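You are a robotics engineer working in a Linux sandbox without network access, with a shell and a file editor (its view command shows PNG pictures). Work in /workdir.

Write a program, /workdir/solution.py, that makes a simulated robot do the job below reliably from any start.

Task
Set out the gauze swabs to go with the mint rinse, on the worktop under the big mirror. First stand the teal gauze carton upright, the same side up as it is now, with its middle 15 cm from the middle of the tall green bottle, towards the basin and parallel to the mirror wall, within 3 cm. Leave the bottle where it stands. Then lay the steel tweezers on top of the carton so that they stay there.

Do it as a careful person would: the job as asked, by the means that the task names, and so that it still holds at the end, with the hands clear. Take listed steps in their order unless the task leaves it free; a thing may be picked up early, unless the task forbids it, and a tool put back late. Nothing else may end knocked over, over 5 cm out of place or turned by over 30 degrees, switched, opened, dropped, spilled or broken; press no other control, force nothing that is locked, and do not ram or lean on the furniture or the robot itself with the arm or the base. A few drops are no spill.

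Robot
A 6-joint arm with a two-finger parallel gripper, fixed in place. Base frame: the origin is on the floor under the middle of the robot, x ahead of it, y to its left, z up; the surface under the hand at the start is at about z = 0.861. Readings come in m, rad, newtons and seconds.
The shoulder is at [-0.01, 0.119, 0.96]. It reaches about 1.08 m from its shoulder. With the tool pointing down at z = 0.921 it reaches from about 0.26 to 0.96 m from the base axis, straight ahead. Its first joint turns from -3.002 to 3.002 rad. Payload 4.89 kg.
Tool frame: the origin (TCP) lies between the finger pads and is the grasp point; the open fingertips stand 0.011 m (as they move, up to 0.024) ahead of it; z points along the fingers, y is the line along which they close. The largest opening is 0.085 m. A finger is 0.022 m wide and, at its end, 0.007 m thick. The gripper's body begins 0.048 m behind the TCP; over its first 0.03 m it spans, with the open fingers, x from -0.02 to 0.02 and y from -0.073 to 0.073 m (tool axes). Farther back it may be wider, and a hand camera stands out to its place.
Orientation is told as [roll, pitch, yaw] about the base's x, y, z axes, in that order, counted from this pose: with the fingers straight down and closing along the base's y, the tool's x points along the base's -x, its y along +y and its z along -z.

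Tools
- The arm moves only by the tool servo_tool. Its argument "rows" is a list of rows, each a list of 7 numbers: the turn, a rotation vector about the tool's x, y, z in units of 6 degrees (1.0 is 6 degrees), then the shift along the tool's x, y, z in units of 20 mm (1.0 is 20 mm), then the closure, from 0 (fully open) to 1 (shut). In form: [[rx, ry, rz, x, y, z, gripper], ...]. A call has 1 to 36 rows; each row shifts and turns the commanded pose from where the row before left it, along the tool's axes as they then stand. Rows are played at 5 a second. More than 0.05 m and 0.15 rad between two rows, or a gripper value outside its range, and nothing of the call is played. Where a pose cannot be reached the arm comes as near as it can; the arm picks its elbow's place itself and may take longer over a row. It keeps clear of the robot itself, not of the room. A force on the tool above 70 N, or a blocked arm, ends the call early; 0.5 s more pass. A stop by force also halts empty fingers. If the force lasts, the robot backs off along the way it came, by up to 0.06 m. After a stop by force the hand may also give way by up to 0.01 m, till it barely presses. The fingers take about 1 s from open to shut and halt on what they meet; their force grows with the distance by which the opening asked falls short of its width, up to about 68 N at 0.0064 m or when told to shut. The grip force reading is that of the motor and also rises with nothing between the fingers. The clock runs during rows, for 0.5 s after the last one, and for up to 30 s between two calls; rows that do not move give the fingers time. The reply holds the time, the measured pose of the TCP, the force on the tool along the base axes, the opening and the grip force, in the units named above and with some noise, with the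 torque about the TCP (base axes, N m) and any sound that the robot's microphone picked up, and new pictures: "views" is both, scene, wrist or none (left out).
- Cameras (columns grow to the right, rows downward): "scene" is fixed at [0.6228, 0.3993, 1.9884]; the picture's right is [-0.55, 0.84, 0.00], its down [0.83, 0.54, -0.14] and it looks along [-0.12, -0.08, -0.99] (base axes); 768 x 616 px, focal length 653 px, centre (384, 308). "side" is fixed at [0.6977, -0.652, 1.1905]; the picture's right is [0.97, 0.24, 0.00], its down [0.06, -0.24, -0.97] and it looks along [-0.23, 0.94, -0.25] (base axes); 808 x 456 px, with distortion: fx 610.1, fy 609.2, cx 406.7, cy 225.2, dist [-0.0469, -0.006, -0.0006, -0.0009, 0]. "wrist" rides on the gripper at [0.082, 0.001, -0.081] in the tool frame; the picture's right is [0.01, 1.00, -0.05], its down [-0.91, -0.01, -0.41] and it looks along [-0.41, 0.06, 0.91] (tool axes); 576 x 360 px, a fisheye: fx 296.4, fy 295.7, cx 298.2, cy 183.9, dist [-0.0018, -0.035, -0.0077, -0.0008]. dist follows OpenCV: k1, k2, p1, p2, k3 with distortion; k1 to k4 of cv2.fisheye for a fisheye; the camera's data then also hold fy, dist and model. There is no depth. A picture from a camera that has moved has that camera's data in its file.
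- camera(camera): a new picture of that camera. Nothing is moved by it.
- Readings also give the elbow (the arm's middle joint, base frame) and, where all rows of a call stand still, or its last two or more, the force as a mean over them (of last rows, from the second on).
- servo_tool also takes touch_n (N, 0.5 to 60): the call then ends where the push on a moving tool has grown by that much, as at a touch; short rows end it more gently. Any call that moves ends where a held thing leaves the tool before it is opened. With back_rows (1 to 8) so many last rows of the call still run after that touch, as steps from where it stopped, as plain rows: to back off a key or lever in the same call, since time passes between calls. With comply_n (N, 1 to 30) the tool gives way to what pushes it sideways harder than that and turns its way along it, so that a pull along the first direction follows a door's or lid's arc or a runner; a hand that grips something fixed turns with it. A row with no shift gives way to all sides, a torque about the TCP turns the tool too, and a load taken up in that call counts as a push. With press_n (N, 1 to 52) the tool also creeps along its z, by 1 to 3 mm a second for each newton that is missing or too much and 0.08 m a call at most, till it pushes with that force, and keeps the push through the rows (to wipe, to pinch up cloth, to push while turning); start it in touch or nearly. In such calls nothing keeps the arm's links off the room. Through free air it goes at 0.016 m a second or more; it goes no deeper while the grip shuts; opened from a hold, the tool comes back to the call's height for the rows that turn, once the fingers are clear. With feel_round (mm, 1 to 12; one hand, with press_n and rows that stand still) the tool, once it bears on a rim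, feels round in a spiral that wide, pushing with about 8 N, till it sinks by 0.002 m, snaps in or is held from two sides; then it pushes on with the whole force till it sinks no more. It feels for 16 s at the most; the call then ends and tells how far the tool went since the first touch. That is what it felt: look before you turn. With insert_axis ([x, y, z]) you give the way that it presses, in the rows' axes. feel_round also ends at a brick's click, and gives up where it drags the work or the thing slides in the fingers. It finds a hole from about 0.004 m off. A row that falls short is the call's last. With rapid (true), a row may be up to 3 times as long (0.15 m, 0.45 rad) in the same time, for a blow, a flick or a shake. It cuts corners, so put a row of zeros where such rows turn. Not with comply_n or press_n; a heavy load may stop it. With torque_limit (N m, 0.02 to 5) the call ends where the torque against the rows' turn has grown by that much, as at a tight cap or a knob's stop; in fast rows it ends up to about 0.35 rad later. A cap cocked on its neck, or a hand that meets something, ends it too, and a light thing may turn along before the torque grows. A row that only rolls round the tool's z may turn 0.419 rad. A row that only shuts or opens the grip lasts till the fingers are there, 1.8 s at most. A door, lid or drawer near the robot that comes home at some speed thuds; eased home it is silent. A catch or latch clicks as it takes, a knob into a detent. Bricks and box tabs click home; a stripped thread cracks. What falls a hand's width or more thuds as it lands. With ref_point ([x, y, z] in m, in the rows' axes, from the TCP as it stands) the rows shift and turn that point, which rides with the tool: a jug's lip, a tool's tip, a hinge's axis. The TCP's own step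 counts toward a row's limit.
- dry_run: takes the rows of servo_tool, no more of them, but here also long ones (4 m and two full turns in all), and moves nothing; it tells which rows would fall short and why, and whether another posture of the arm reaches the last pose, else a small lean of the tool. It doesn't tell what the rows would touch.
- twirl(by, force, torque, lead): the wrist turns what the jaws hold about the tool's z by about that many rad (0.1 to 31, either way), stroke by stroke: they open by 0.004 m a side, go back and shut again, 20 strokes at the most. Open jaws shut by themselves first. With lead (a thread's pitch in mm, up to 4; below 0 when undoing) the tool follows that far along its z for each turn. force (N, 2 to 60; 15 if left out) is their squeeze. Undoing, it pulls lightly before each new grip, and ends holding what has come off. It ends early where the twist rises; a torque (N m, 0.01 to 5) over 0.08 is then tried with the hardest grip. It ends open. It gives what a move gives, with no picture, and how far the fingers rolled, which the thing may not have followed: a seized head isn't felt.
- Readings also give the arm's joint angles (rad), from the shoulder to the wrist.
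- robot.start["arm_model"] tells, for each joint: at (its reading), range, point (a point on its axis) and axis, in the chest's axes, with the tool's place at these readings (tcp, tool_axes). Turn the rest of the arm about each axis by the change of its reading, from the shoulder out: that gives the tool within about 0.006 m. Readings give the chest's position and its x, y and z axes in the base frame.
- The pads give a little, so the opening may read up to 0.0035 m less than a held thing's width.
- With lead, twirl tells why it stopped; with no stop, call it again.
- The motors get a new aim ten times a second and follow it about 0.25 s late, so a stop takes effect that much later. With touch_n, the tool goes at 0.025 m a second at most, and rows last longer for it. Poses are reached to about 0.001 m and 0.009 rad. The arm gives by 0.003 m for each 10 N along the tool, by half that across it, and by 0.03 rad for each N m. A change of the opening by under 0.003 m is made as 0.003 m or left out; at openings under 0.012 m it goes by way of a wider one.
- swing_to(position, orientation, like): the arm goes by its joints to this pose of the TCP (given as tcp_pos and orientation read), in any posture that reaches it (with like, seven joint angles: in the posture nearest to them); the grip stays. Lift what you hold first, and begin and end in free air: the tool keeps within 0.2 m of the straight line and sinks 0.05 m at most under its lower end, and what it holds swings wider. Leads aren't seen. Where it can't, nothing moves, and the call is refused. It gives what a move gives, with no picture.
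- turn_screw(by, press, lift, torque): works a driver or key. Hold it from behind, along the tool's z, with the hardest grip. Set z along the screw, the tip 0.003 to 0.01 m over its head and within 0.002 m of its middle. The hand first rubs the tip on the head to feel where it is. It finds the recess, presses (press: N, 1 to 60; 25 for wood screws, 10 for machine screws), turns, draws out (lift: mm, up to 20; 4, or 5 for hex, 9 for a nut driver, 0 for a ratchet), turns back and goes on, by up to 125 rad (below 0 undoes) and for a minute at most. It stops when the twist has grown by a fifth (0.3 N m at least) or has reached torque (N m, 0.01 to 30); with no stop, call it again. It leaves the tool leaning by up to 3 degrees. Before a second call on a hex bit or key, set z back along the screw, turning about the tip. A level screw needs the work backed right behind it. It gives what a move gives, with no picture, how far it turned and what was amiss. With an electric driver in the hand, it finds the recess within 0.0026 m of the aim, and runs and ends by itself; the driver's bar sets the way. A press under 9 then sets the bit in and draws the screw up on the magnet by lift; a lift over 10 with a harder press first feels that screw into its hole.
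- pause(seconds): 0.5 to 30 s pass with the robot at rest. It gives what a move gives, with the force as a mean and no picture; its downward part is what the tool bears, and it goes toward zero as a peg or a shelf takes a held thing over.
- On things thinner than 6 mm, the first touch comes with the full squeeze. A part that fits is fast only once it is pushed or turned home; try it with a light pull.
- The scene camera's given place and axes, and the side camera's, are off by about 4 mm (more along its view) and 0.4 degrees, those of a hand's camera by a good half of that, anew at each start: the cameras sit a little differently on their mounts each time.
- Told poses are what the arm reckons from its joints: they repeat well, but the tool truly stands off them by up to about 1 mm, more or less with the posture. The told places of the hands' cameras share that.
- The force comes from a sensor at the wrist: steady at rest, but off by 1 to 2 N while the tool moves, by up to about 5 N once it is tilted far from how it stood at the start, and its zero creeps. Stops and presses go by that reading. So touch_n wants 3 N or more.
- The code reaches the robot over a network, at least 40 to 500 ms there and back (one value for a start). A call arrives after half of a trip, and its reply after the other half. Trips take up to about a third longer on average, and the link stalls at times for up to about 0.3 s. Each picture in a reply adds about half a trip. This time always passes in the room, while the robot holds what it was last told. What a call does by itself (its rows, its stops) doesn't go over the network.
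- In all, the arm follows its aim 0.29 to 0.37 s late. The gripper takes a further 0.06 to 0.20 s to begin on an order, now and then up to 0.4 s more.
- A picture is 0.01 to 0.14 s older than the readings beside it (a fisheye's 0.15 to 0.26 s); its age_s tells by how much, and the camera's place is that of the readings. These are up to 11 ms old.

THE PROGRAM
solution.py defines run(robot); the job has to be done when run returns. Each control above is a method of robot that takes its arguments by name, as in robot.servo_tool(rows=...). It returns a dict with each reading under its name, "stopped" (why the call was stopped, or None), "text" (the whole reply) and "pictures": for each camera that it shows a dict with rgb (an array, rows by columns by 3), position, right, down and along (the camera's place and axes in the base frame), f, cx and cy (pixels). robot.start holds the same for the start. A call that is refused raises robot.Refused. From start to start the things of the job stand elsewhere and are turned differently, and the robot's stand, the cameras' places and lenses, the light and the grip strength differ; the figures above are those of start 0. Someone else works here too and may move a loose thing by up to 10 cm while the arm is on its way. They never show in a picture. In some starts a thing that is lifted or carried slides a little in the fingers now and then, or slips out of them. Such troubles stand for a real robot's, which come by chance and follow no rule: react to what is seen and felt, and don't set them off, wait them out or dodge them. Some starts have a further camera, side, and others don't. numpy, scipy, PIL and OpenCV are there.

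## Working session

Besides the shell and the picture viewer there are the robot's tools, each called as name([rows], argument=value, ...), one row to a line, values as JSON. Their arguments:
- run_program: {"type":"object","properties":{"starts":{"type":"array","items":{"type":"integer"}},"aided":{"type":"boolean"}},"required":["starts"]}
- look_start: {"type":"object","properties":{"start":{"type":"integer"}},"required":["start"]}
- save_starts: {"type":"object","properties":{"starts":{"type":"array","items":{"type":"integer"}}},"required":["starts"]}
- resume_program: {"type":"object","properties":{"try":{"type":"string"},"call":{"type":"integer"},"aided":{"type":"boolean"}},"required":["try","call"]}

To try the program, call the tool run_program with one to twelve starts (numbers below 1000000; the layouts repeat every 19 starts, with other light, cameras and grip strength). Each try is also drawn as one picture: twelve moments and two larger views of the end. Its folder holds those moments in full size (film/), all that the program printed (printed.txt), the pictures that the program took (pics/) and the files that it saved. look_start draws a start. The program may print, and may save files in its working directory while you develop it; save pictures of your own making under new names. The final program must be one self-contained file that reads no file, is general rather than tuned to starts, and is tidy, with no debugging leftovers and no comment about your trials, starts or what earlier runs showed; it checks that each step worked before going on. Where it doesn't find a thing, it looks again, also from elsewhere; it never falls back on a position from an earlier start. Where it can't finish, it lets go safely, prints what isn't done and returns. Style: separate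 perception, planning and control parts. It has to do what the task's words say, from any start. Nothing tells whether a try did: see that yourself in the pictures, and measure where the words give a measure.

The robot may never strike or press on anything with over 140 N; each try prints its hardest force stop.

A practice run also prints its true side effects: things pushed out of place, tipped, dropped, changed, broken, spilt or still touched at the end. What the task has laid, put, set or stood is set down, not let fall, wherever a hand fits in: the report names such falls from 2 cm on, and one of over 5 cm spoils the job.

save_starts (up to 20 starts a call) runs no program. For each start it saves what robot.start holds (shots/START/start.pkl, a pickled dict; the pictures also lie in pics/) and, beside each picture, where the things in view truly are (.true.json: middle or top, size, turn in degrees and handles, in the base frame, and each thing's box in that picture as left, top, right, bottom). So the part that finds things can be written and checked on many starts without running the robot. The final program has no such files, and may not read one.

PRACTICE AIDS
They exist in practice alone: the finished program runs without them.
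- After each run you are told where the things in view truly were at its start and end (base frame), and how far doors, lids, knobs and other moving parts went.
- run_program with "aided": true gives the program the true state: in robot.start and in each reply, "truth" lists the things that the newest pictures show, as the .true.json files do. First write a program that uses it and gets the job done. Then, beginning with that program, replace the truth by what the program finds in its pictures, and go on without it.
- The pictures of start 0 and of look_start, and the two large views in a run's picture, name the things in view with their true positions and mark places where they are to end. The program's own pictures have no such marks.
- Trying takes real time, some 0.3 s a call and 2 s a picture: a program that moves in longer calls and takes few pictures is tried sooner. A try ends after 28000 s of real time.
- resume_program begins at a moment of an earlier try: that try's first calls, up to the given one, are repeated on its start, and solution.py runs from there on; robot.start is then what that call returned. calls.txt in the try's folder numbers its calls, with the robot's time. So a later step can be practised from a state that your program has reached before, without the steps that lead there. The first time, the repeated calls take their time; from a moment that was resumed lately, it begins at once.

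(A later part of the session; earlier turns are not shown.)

View /workdir/dev/m_scene0.png

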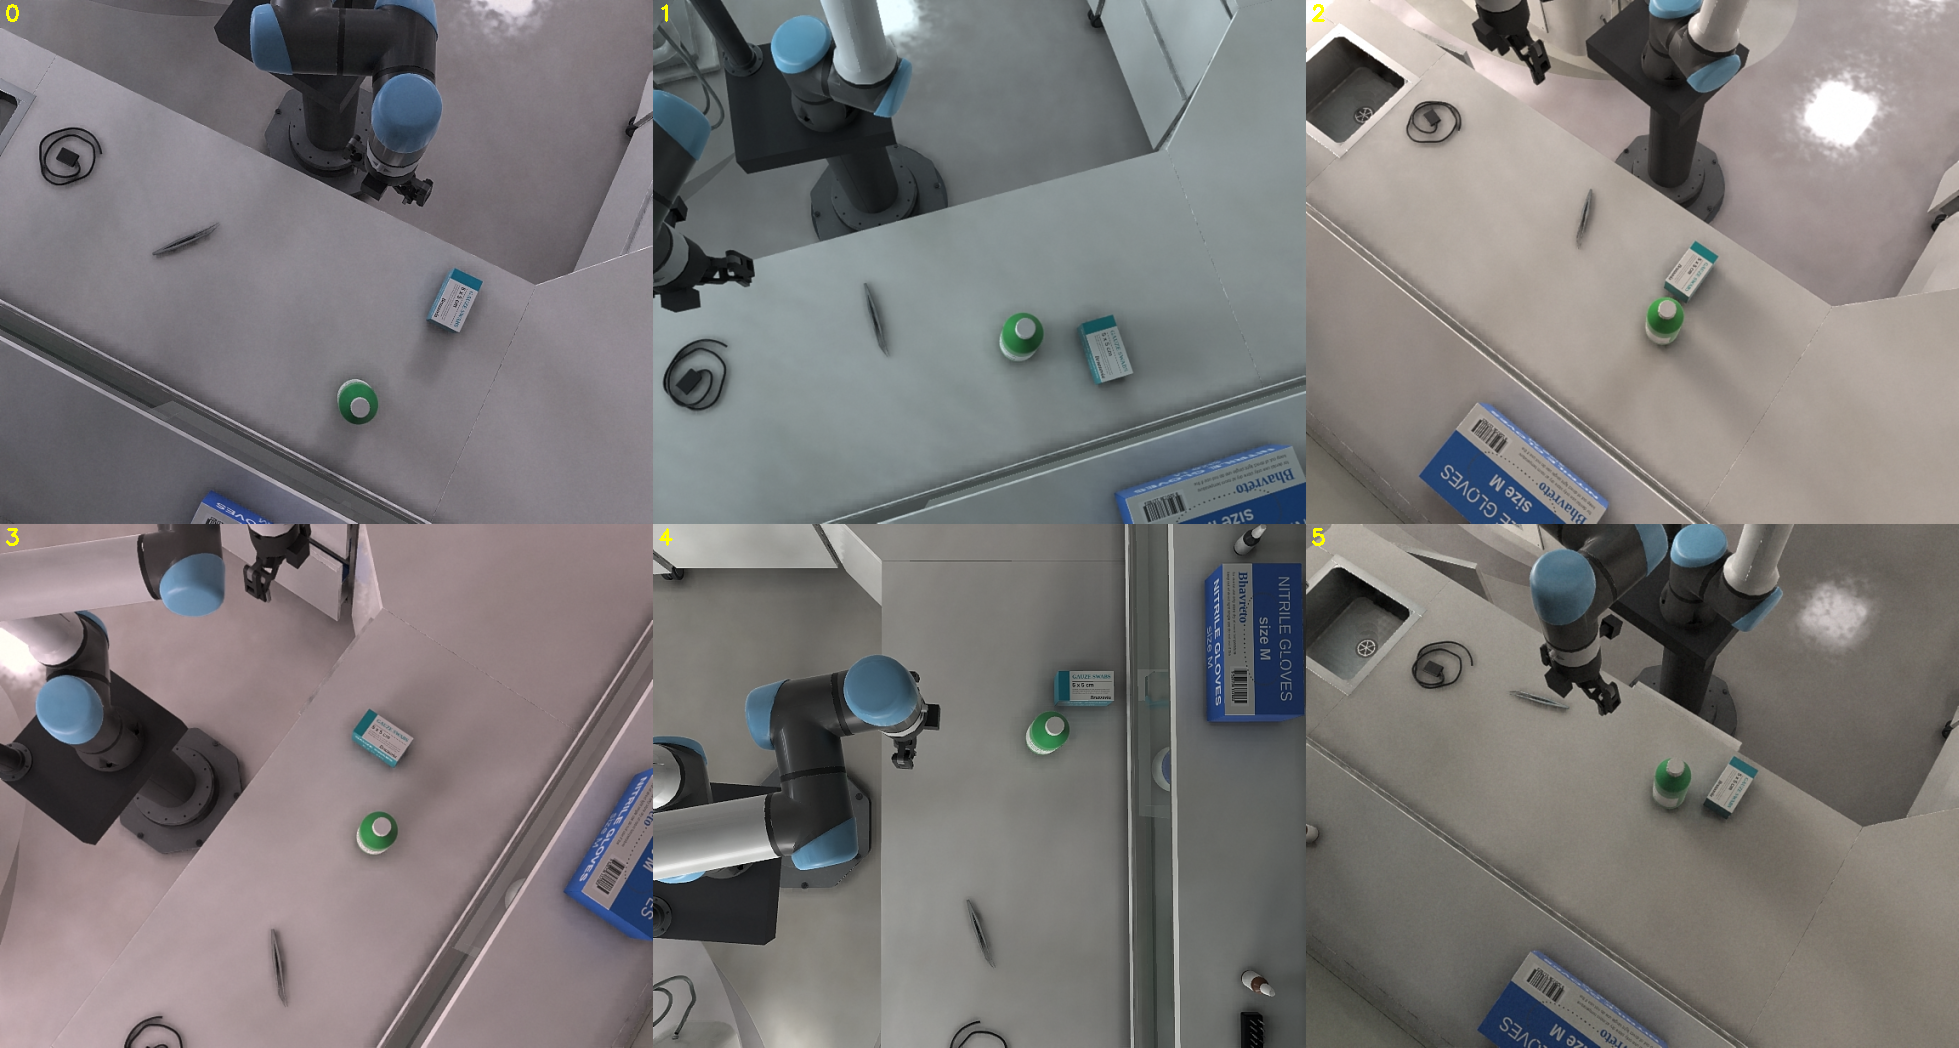

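View /workdir/dev/m_scene1.png

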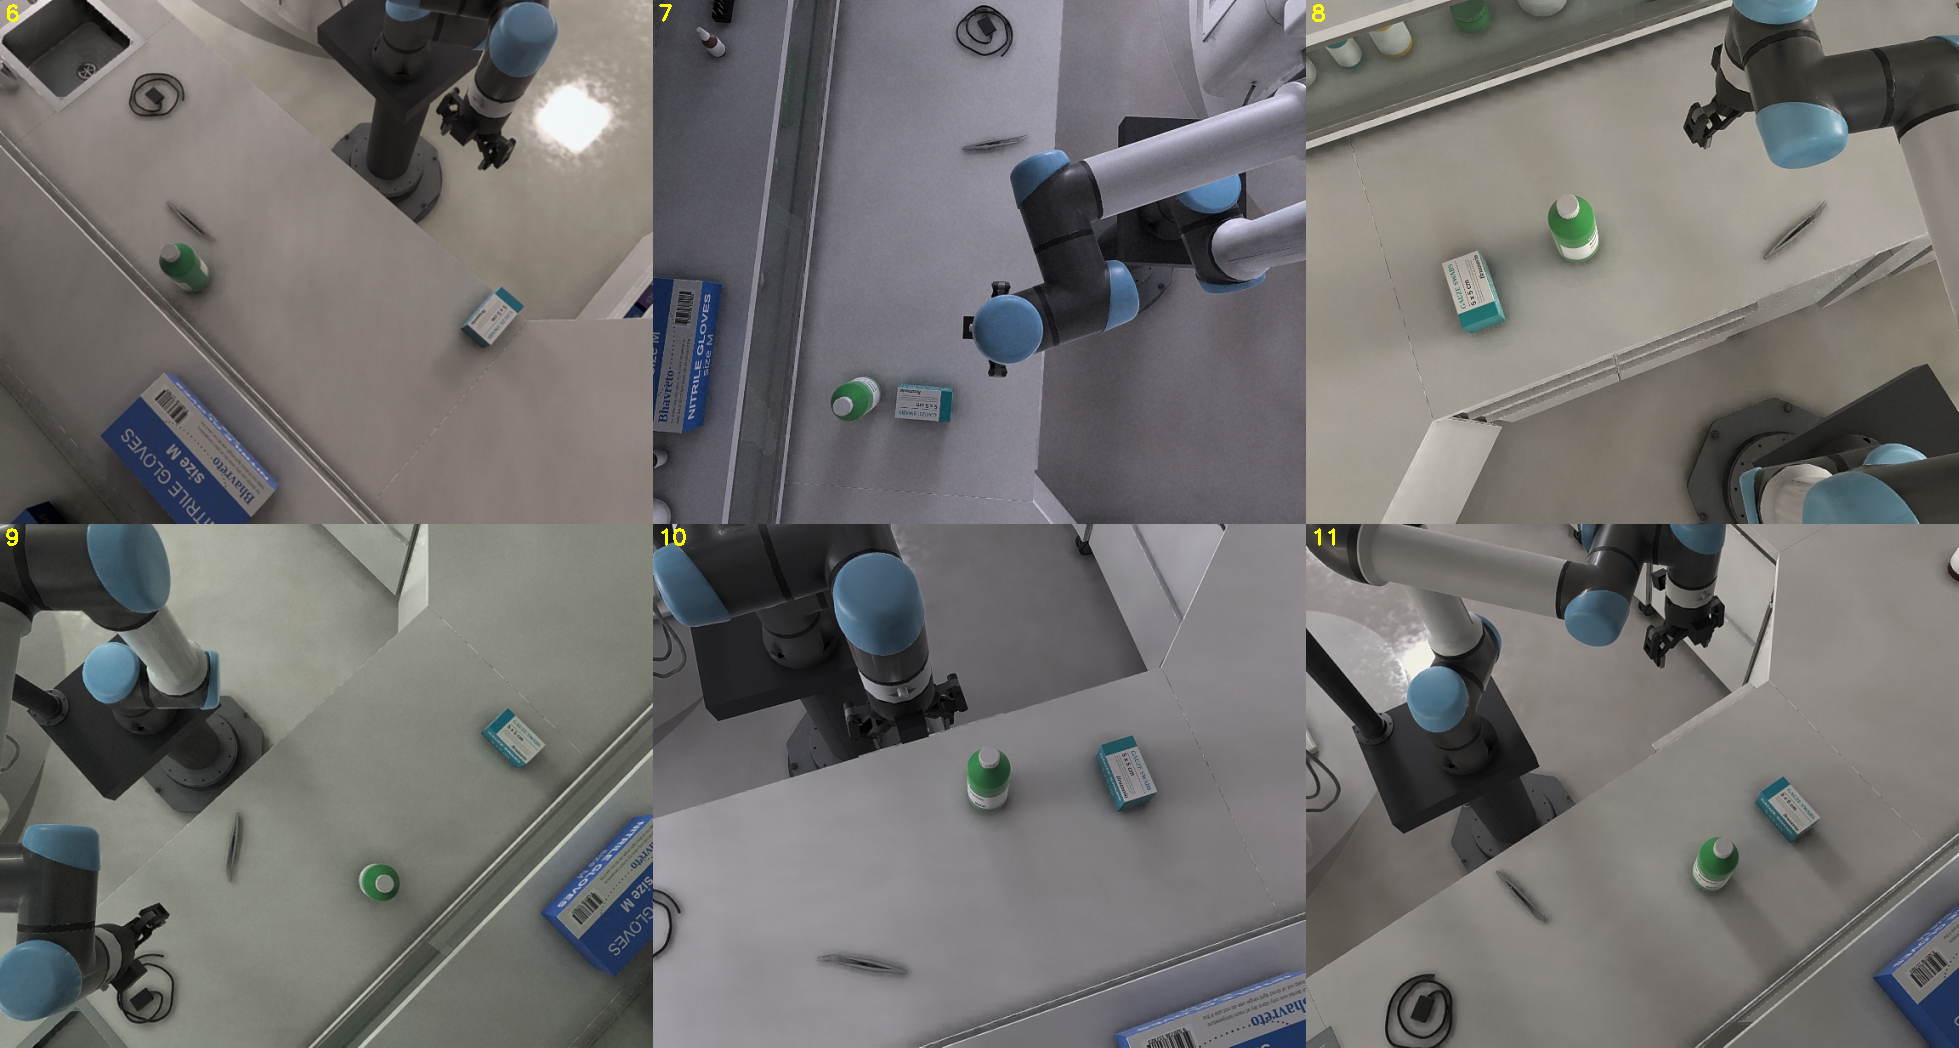

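View /workdir/dev/m_scene2.png

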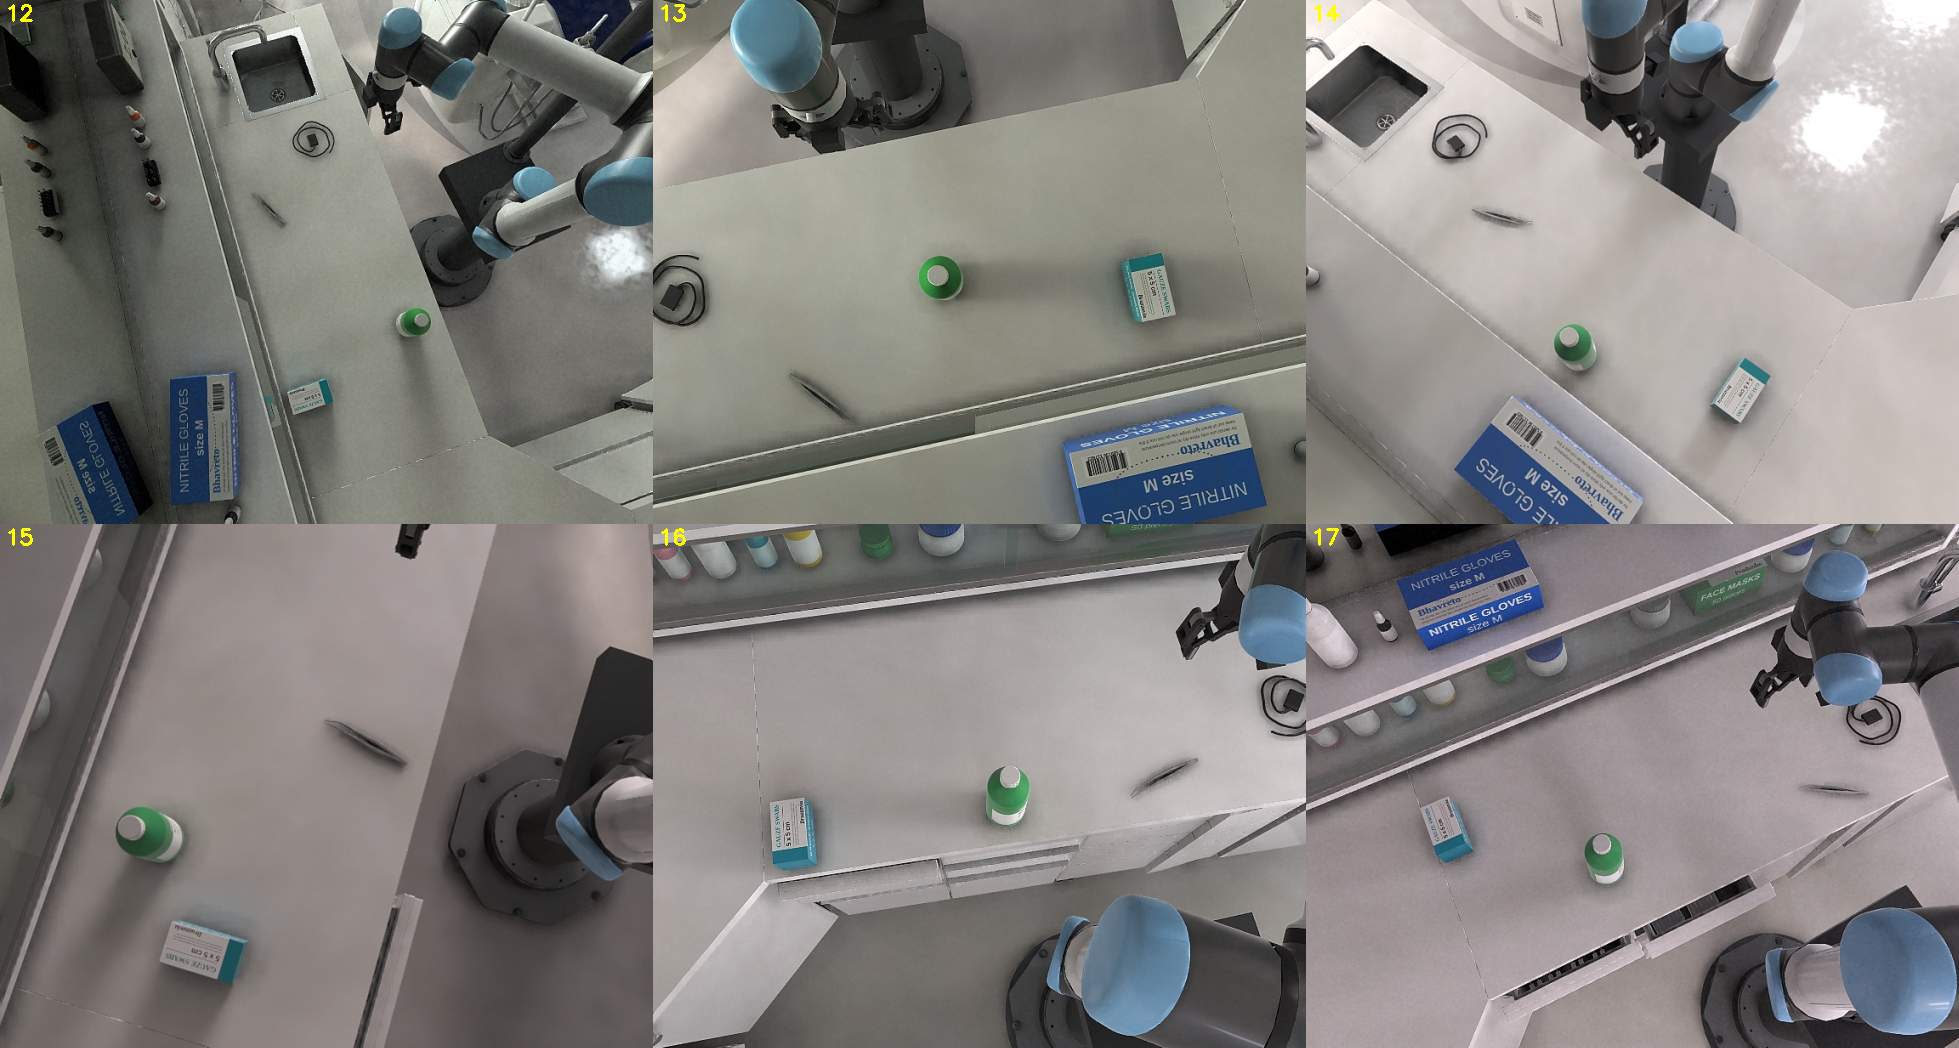

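View /workdir/dev/m_side.png

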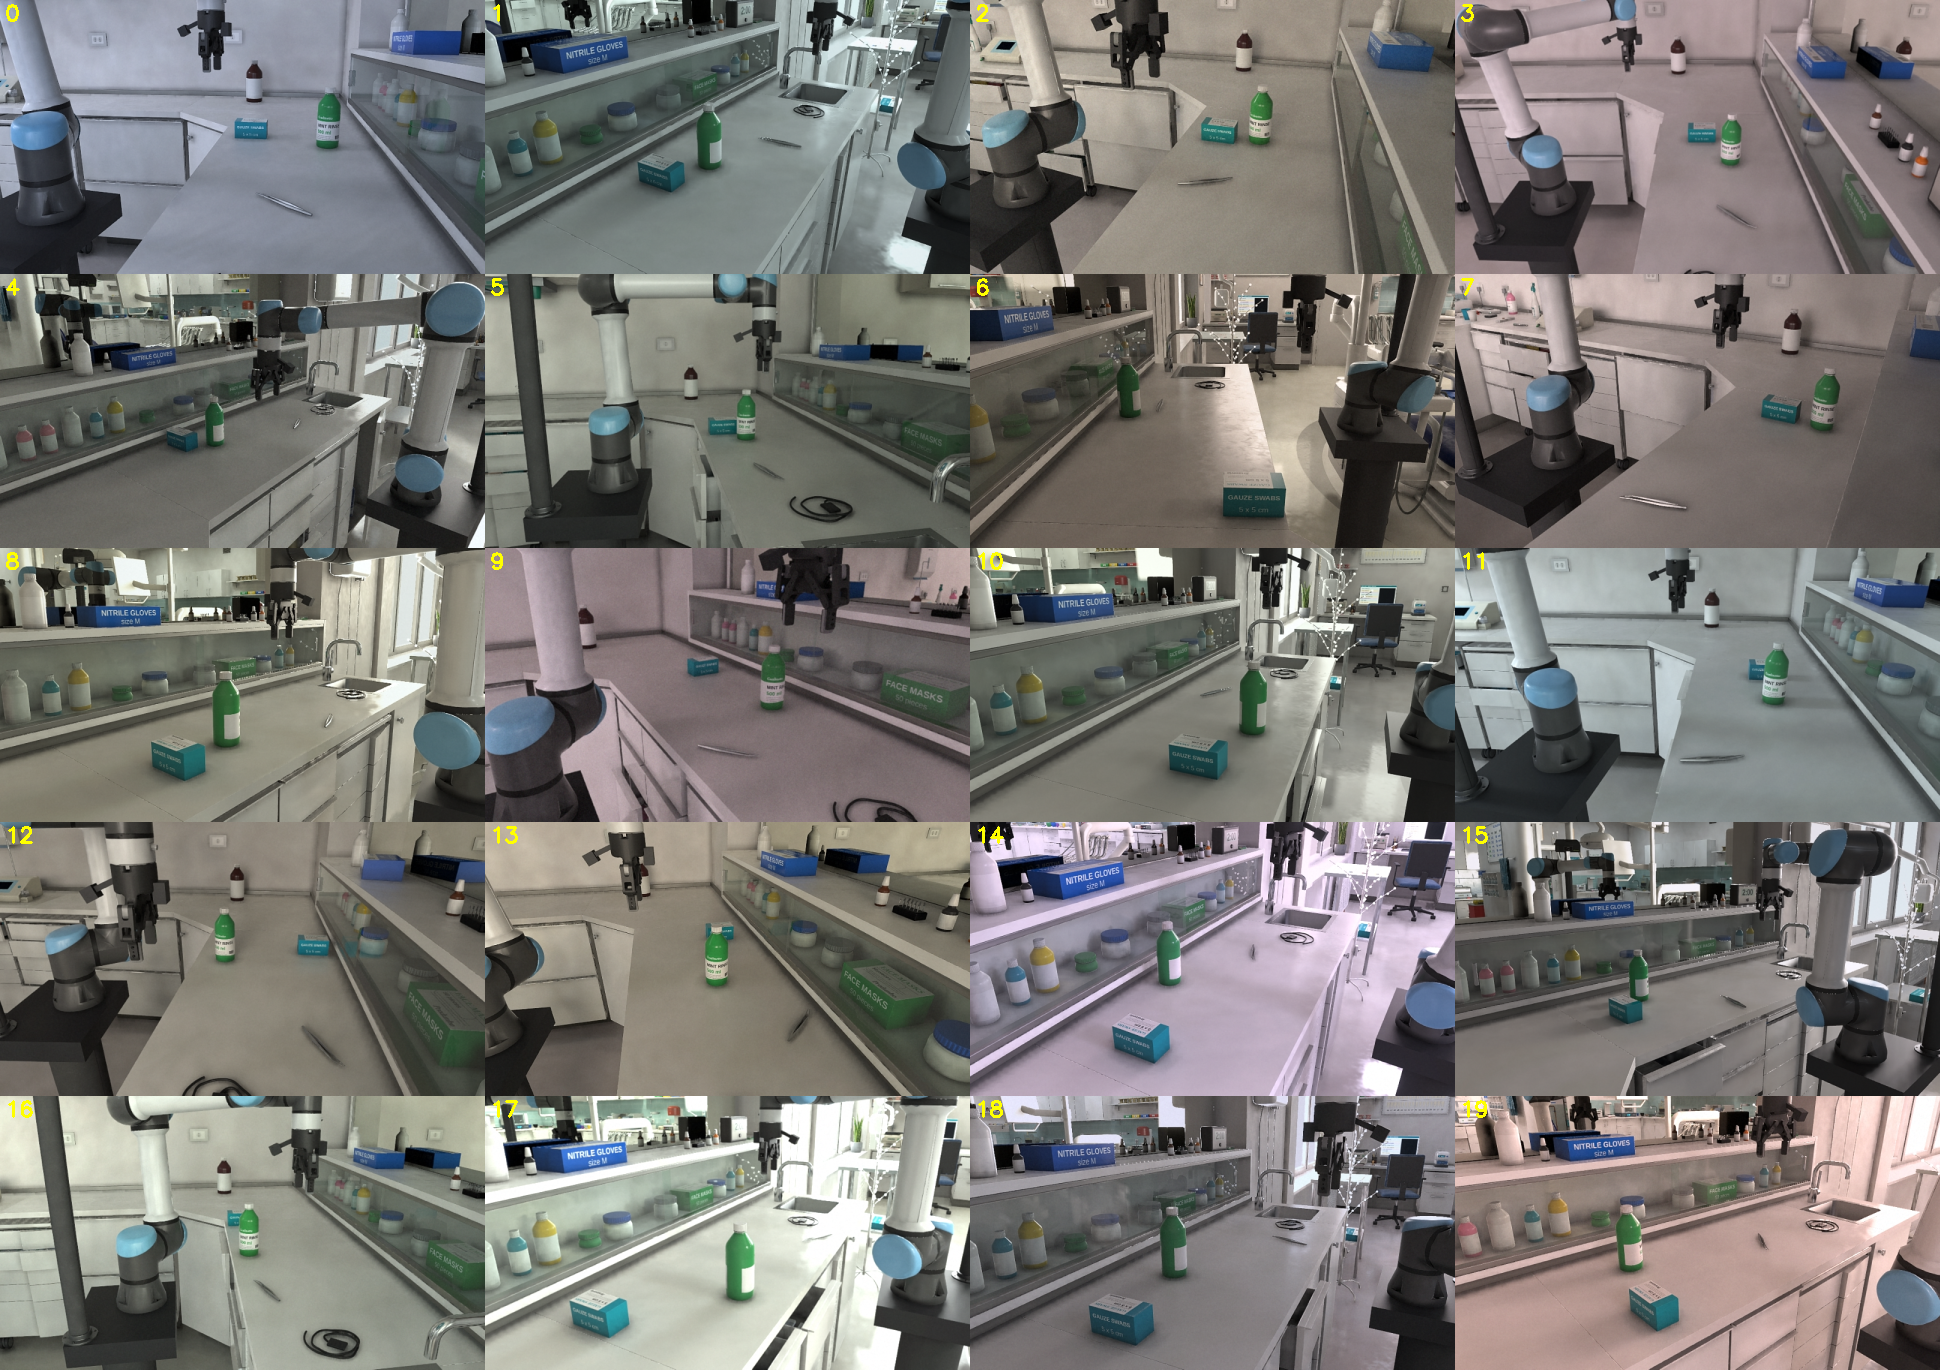

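View /workdir/dev/m_wrist.png

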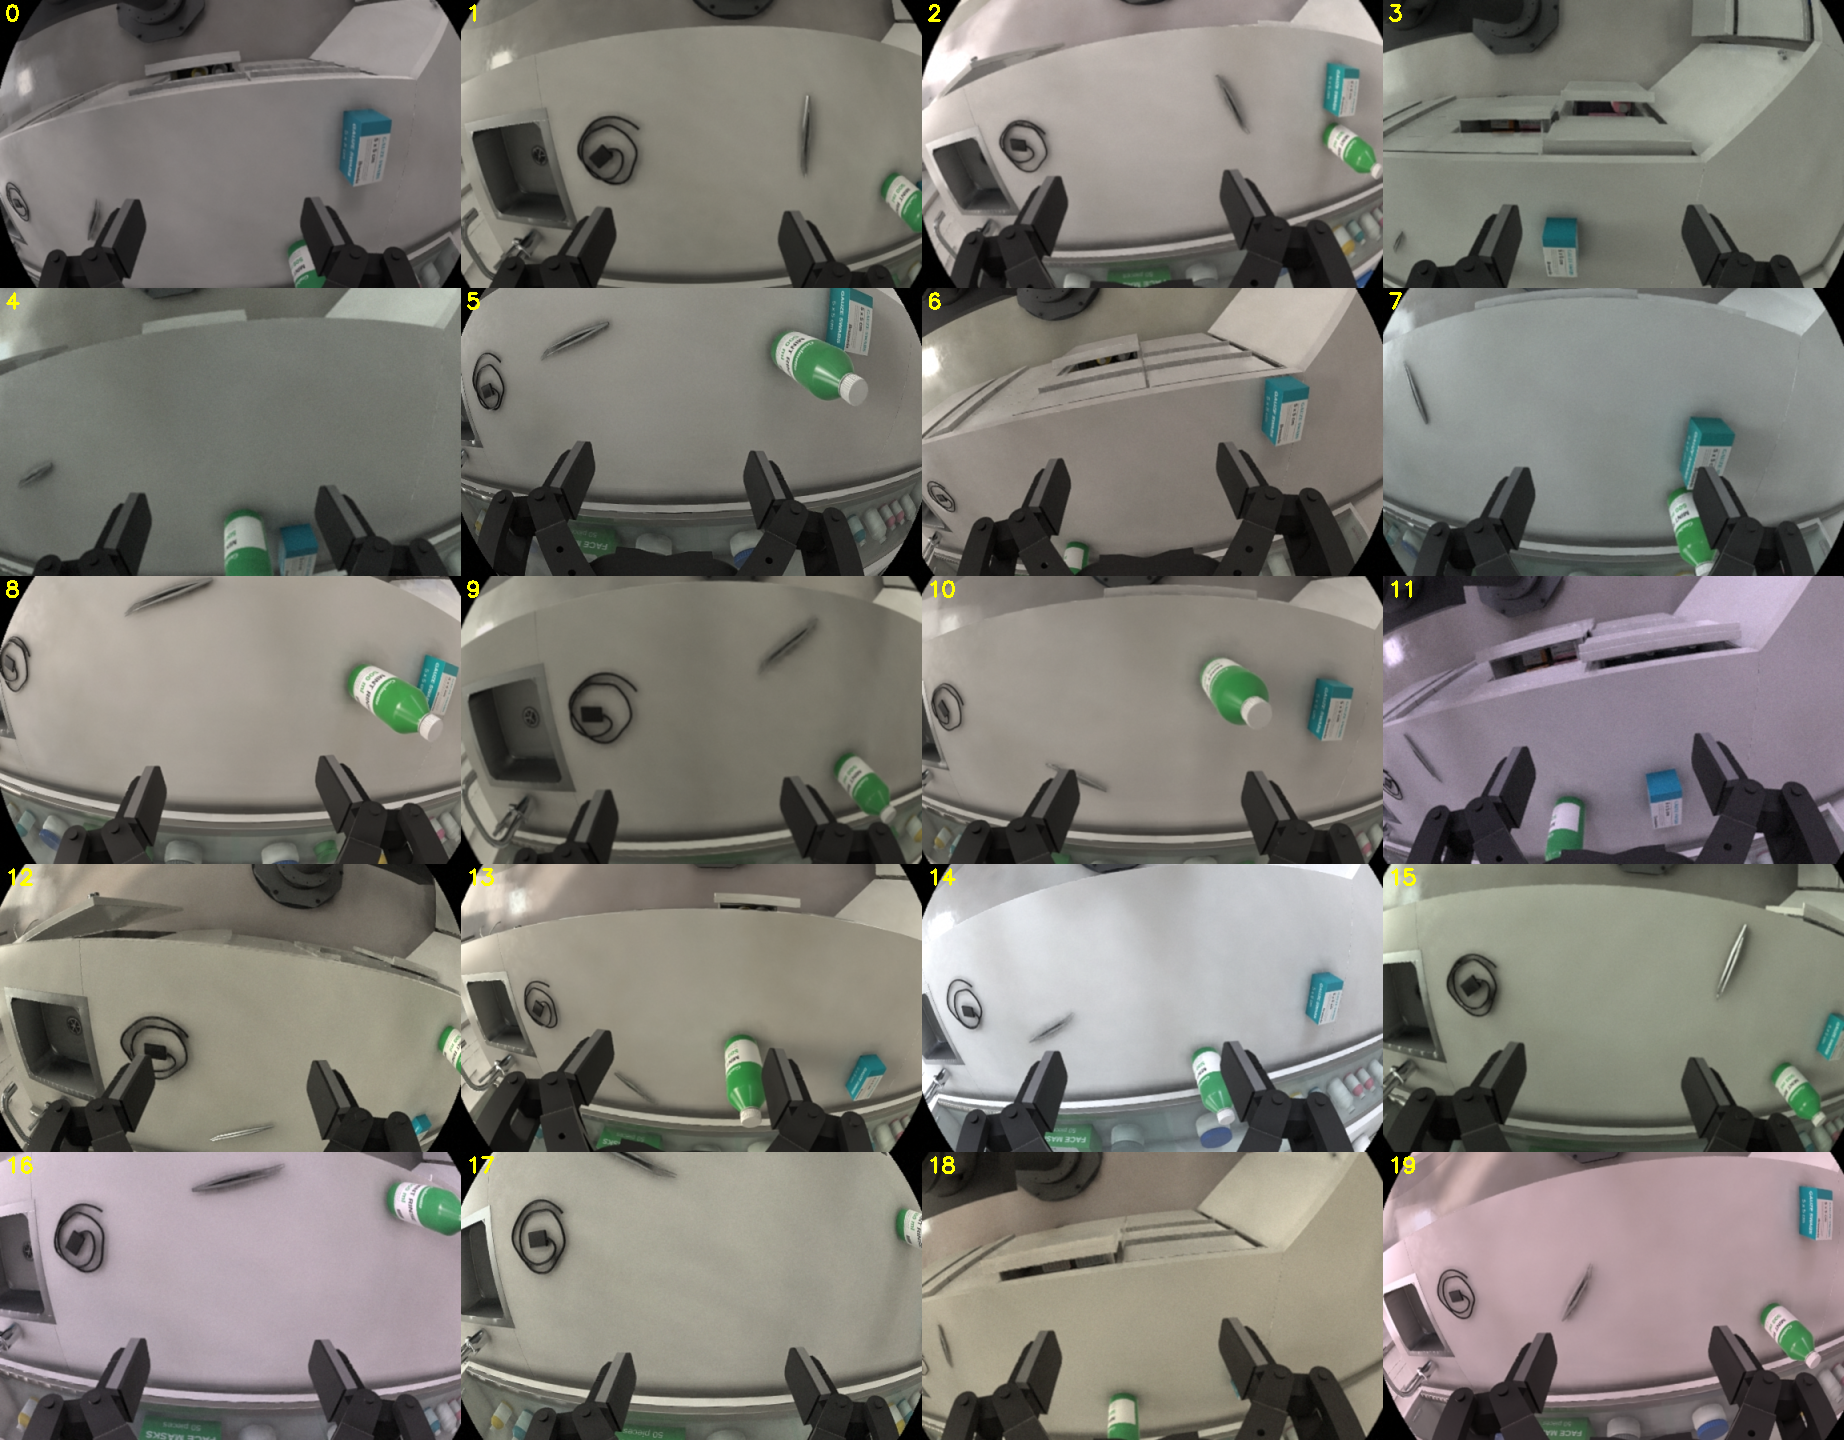

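```bash
cd /workdir; cat > dev/tab.py <<'E'
import json,pickle,sys,glob,os
for i in sorted(int(x) for x in os.listdir('shots')):
    d=pickle.load(open(f'shots/{i}/start.pkl','rb'))
    T={}
    for f in glob.glob(f'shots/{i}/pics/*.true.json'):
        for t in json.load(open(f))['things']: T[t['name']]=t
    print(i,'tcp',d['tcp_pos'],d['orientation'],list(d['pictures']), 'scene',d['pictures']['scene']['position'],d['pictures']['scene']['f'])
    for n,t in T.items():
        print('    ',n,t.get('centre',t.get('top')),t.get('size'),t.get('yaw'),t.get('tilt'))
E
python3 dev/tab.py
```

```text
0 tcp [0.3584, 0.3322, 1.1179] [0.0, 0.0, 0.0] ['scene', 'wrist', 'side'] scene [0.6228 0.3993 1.9884] 652.6
     gauze box [0.419, 0.56, 0.891] [0.11, 0.06, 0.06] 7.0 0
     mirror worktop [0.582, 0.289, 0.861] [0.38, 0.8] 7.0 None
     tweezers [0.605, 0.039, 0.865] [0.151, 0.017, 0.008] 146.0 0
     mint rinse bottle [0.682, 0.499, 0.956] [0.07, 0.07, 0.19] 7.0 0
     mirror cabinet top drawer [0.537, 0.257, 0.715] None None None
1 tcp [0.5382, -0.1568, 1.1442] [-0.004, -0.002, 0.0] ['scene', 'wrist', 'side'] scene [0.806  0.1682 1.9583] 685.8
     gauze box [0.734, 0.431, 0.888] [0.11, 0.06, 0.06] 3.0 0
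     mirror worktop [0.625, 0.265, 0.858] [0.38, 0.8] 3.0 None
     tweezers [0.581, 0.026, 0.862] [0.151, 0.017, 0.008] 5.0 0
     sensor lead [0.611, -0.32, 0.861] None None None
     x-ray sensor [0.62, -0.33, 0.861] [0.03, 0.042, 0.007] 40.0 0
     glass cabinet right door [0.944, -0.244, 1.023] None None None
2 tcp [0.4918, 0.0016, 1.1782] [0.0, 0.0, 0.0] ['scene', 'wrist', 'side'] scene [0.8033 0.5669 1.9169] 591.4
     gauze box [0.488, 0.439, 0.883] [0.11, 0.06, 0.06] 7.0 0
     mirror worktop [0.618, 0.31, 0.853] [0.38, 0.8] 7.0 None
     tweezers [0.55, 0.175, 0.857] [0.151, 0.017, 0.008] 32.0 0
     sensor lead [0.618, -0.279, 0.856] None None None
     x-ray sensor [0.617, -0.285, 0.857] [0.03, 0.042, 0.007] -8.0 0
3 tcp [0.2915, 0.3903, 1.1591] [0.0, 0.0, -0.002] ['scene', 'wrist', 'side'] scene [0.6699 0.0021 1.9892] 638.0
     gauze box [0.571, 0.331, 0.9] [0.11, 0.06, 0.06] 0.0 0
     mirror worktop [0.636, 0.166, 0.87] [0.38, 0.8] 0.0 None
     tweezers [0.668, -0.165, 0.874] [0.151, 0.017, 0.008] -45.0 0
4 tcp [0.4866, 0.2454, 1.1049] [0.0, 0.0, 0.0] ['scene', 'wrist', 'side'] scene [0.5988 0.1256 1.9872] 629.9
     gauze box [0.804, 0.372, 0.895] [0.11, 0.06, 0.06] 4.0 0
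     mirror worktop [0.639, 0.208, 0.865] [0.38, 0.8] 4.0 None
     tweezers [0.628, -0.143, 0.869] [0.151, 0.017, 0.008] -67.0 0
     mint rinse bottle [0.73, 0.27, 0.96] [0.07, 0.07, 0.19] 4.0 0
     mirror cabinet top drawer [0.593, 0.178, 0.719] None None None
5 tcp [0.5363, 0.0844, 1.141] [0.002, -0.002, 0.0] ['scene', 'wrist', 'side'] scene [0.803  0.3981 1.9405] 604.1
     gauze box [0.428, 0.37, 0.888] [0.11, 0.06, 0.06] 5.0 0
     mirror worktop [0.587, 0.231, 0.858] [0.38, 0.8] 5.0 None
     tweezers [0.519, -0.098, 0.862] [0.151, 0.017, 0.008] -69.0 0
     mint rinse bottle [0.512, 0.272, 0.953] [0.07, 0.07, 0.19] 5.0 0
     mirror cabinet top drawer [0.488, 0.196, 0.712] None None None
6 tcp [0.3153, 0.362, 1.123] [0.0, 0.0, 0.0] ['scene', 'wrist', 'side'] scene [0.8019 0.5312 1.9329] 600.3
     gauze box [0.418, 0.626, 0.884] [0.11, 0.06, 0.06] 5.0 0
     mirror worktop [0.628, 0.276, 0.854] [0.38, 0.8] 5.0 None
     tweezers [0.757, 0.031, 0.858] [0.151, 0.017, 0.008] 97.0 0
7 tcp [0.456, 0.2919, 1.125] [0.002, -0.002, 0.0] ['scene', 'wrist', 'side'] scene [0.4851 0.2861 2.0004] 622.0
     gauze box [0.59, 0.45, 0.887] [0.11, 0.06, 0.06] -2.0 0
     mirror worktop [0.586, 0.206, 0.857] [0.38, 0.8] -2.0 None
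     tweezers [0.467, -0.115, 0.861] [0.151, 0.017, 0.008] -168.0 0
     mint rinse bottle [0.721, 0.441, 0.952] [0.07, 0.07, 0.19] -2.0 0
     mirror cabinet top drawer [0.509, 0.181, 0.711] None None None
8 tcp [0.5784, -0.0224, 1.1384] [0.0, -0.002, 0.0] ['scene', 'wrist', 'side'] scene [0.2767 0.2916 1.9615] 801.6
     gauze box [0.606, 0.403, 0.896] [0.11, 0.06, 0.06] -7.0 0
     mirror worktop [0.644, 0.092, 0.866] [0.38, 0.8] -7.0 None
     tweezers [0.457, -0.117, 0.87] [0.151, 0.017, 0.008] -78.0 0
     mint rinse bottle [0.612, 0.217, 0.961] [0.07, 0.07, 0.19] -7.0 0
     mirror cabinet top drawer [0.592, 0.071, 0.72] None None None
9 tcp [0.5073, -0.2382, 1.1786] [0.0, -0.002, 0.0] ['scene', 'wrist', 'side'] scene [0.624  0.0484 2.005 ] 622.8
     gauze box [0.705, 0.525, 0.891] [0.11, 0.06, 0.06] 0.0 0
     mirror worktop [0.595, 0.195, 0.861] [0.38, 0.8] 0.0 None
     tweezers [0.459, -0.07, 0.865] [0.151, 0.017, 0.008] -51.0 0
     sensor lead [0.553, -0.401, 0.865] None None None
     x-ray sensor [0.562, -0.413, 0.864] [0.03, 0.042, 0.007] -5.0 0
     glass cabinet right door [0.884, -0.331, 1.026] None None None
10 tcp [0.5014, 0.1509, 1.1803] [0.0, 0.0, 0.0] ['scene', 'wrist', 'side'] scene [0.8445 0.1426 1.9356] 744.4
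     gauze box [0.558, 0.495, 0.881] [0.11, 0.06, 0.06] 1.0 0
     mirror worktop [0.614, 0.225, 0.852] [0.38, 0.8] 1.0 None
     tweezers [0.733, -0.029, 0.855] [0.151, 0.017, 0.008] -117.0 0
     mint rinse bottle [0.513, 0.256, 0.946] [0.07, 0.07, 0.19] 1.0 0
11 tcp [0.2792, 0.4246, 1.1291] [0.0, 0.0, 0.0] ['scene', 'wrist', 'side'] scene [0.7718 0.0462 1.9428] 649.7
     gauze box [0.578, 0.512, 0.896] [0.11, 0.06, 0.06] 6.0 0
     mirror worktop [0.573, 0.275, 0.866] [0.38, 0.8] 6.0 None
     tweezers [0.467, -0.032, 0.87] [0.151, 0.017, 0.008] 16.0 0
     mint rinse bottle [0.609, 0.312, 0.961] [0.07, 0.07, 0.19] 6.0 0
12 tcp [0.3903, -0.3094, 1.0963] [0.0, 0.0, 0.002] ['scene', 'wrist', 'side'] scene [0.7443 0.1779 1.988 ] 456.1
     gauze box [0.837, 0.268, 0.883] [0.11, 0.06, 0.06] -5.0 0
     mirror worktop [0.634, 0.105, 0.853] [0.38, 0.8] -5.0 None
     tweezers [0.746, -0.288, 0.857] [0.151, 0.017, 0.008] -68.0 0
     x-ray sensor [0.533, -0.448, 0.857] [0.03, 0.042, 0.007] -5.0 0
     sensor lead [0.529, -0.45, 0.856] None None None
     hygiene trolley top drawer [0.526, -0.326, 0.684] None None None
13 tcp [0.485, 0.008, 1.1618] [0.0, 0.0, 0.0] ['scene', 'wrist', 'side'] scene [0.7488 0.1576 1.971 ] 716.6
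     gauze box [0.753, 0.463, 0.894] [0.11, 0.06, 0.06] 5.0 0
     mirror worktop [0.646, 0.215, 0.864] [0.38, 0.8] 5.0 None
     tweezers [0.874, -0.139, 0.868] [0.151, 0.017, 0.008] 46.0 0
     mint rinse bottle [0.692, 0.105, 0.959] [0.07, 0.07, 0.19] 5.0 0
14 tcp [0.4552, 0.1339, 1.1995] [0.0, 0.0, 0.0] ['scene', 'wrist', 'side'] scene [0.7943 0.4773 1.9086] 588.0
     gauze box [0.582, 0.566, 0.89] [0.11, 0.06, 0.06] 6.0 0
     mirror worktop [0.557, 0.239, 0.86] [0.38, 0.8] 6.0 None
     tweezers [0.637, -0.079, 0.864] [0.151, 0.017, 0.008] 116.0 0
     mint rinse bottle [0.743, 0.274, 0.955] [0.07, 0.07, 0.19] 6.0 0
15 tcp [0.5265, -0.1216, 1.1637] [-0.002, 0.0, 0.0] ['scene', 'wrist', 'side'] scene [0.4849 0.3629 1.9918] 846.2
     gauze box [0.629, 0.485, 0.896] [0.11, 0.06, 0.06] 3.0 0
     mirror worktop [0.632, 0.19, 0.866] [0.38, 0.8] 3.0 None
     tweezers [0.506, 0.099, 0.87] [0.151, 0.017, 0.008] -11.0 0
     sensor lead [0.595, -0.38, 0.869] None None None
     x-ray sensor [0.597, -0.381, 0.87] [0.03, 0.042, 0.007] 36.0 0
16 tcp [0.5231, -0.1325, 1.1705] [0.001, -0.002, 0.0] ['scene', 'wrist', 'side'] scene [0.1362 0.3011 1.9464] 729.6
     gauze box [0.456, 0.566, 0.89] [0.11, 0.06, 0.06] -3.0 0
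     mirror worktop [0.608, 0.191, 0.86] [0.38, 0.8] -3.0 None
     tweezers [0.431, -0.112, 0.864] [0.151, 0.017, 0.008] 105.0 0
     sensor lead [0.521, -0.397, 0.863] None None None
     mint rinse bottle [0.432, 0.189, 0.955] [0.07, 0.07, 0.19] -3.0 0
     x-ray sensor [0.528, -0.405, 0.863] [0.03, 0.042, 0.007] 50.0 0
     glass cabinet right door [0.867, -0.351, 1.025] None None None
     eugenol dropper bottle [0.958, -0.174, 1.189] [0.024, 0.024, 0.066] -93.0 0
     bur stand [0.953, -0.254, 1.172] [0.06, 0.028, 0.033] -93.0 0
17 tcp [0.5603, -0.0794, 1.1107] [0.0, 0.0, -0.002] ['scene', 'wrist', 'side'] scene [0.2196 0.4129 1.9692] 652.7
     gauze box [0.7, 0.584, 0.886] [0.11, 0.06, 0.06] -3.0 0
     mirror worktop [0.583, 0.2, 0.856] [0.38, 0.8] -3.0 None
     tweezers [0.403, -0.175, 0.86] [0.151, 0.017, 0.008] 56.0 0
     x-ray sensor [0.507, -0.358, 0.86] [0.03, 0.042, 0.007] -3.0 0
     sensor lead [0.503, -0.36, 0.859] None None None
     eugenol dropper bottle [0.936, -0.162, 1.185] [0.024, 0.024, 0.066] -93.0 0
     glass cabinet right door [0.847, -0.34, 1.021] None None None
     bur stand [0.932, -0.242, 1.169] [0.06, 0.028, 0.033] -93.0 0
     putty catalyst tub [0.962, -0.033, 0.947] [0.09, 0.09, 0.075] -93.0 0
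     mask box [0.953, -0.213, 0.949] [0.18, 0.1, 0.08] -93.0 0
     bond dropper bottle [0.928, -0.322, 1.185] [0.024, 0.024, 0.066] -93.0 0
18 tcp [0.2492, 0.3712, 1.1417] [0.0, 0.002, 0.0] ['scene', 'wrist', 'side'] scene [0.5993 0.49   1.9715] 487.4
     gauze box [0.578, 0.615, 0.89] [0.11, 0.06, 0.06] 4.0 0
     mirror worktop [0.564, 0.234, 0.86] [0.38, 0.8] 4.0 None
     tweezers [0.482, -0.142, 0.864] [0.151, 0.017, 0.008] -19.0 0
19 tcp [0.4864, 0.1416, 1.1936] [0.0, -0.002, 0.0] ['scene', 'wrist', 'side'] scene [0.7132 0.3051 2.3355] 846.2
     gauze box [0.419, 0.56, 0.891] [0.11, 0.06, 0.06] 7.0 0
     mirror worktop [0.582, 0.289, 0.861] [0.38, 0.8] 7.0 None
     tweezers [0.605, 0.039, 0.865] [0.151, 0.017, 0.008] 146.0 0
```

save_starts(starts=[20,21,22,25,28,31,34,37,1001,2002,3003,4004,5005,60006,70007,80008,90009,123456,654321,999999])

```text
shots/20: start.pkl, pics/000_scene.true.json, pics/000_wrist.true.json, pics/000_side.true.json
shots/21: start.pkl, pics/000_scene.true.json, pics/000_wrist.true.json, pics/000_side.true.json
shots/22: start.pkl, pics/000_scene.true.json, pics/000_wrist.true.json, pics/000_side.true.json
shots/25: start.pkl, pics/000_scene.true.json, pics/000_wrist.true.json, pics/000_side.true.json
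shots/28: start.pkl, pics/000_scene.true.json, pics/000_wrist.true.json, pics/000_side.true.json
shots/31: start.pkl, pics/000_scene.true.json, pics/000_wrist.true.json, pics/000_side.true.json
shots/34: start.pkl, pics/000_scene.true.json, pics/000_wrist.true.json, pics/000_side.true.json
shots/37: start.pkl, pics/000_scene.true.json, pics/000_wrist.true.json, pics/000_side.true.json
shots/1001: start.pkl, pics/000_scene.true.json, pics/000_wrist.true.json, pics/000_side.true.json
shots/2002: start.pkl, pics/000_scene.true.json, pics/000_wrist.true.json, pics/000_side.true.json
shots/3003: start.pkl, pics/000_scene.true.json, pics/000_wrist.true.json, pics/000_side.true.json
shots/4004: start.pkl, pics/000_scene.true.json, pics/000_wrist.true.json, pics/000_side.true.json
shots/5005: start.pkl, pics/000_scene.true.json, pics/000_wrist.true.json, pics/000_side.true.json
shots/60006: start.pkl, pics/000_scene.true.json, pics/000_wrist.true.json, pics/000_side.true.json
shots/70007: start.pkl, pics/000_scene.true.json, pics/000_wrist.true.json, pics/000_side.true.json
shots/80008: start.pkl, pics/000_scene.true.json, pics/000_wrist.true.json, pics/000_side.true.json
shots/90009: start.pkl, pics/000_scene.true.json, pics/000_wrist.true.json, pics/000_side.true.json
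shots/123456: start.pkl, pics/000_scene.true.json, pics/000_wrist.true.json, pics/000_side.true.json
shots/654321: start.pkl, pics/000_scene.true.json, pics/000_wrist.true.json, pics/000_side.true.json
shots/999999: start.pkl, pics/000_scene.true.json, pics/000_wrist.true.json, pics/000_side.true.json
```

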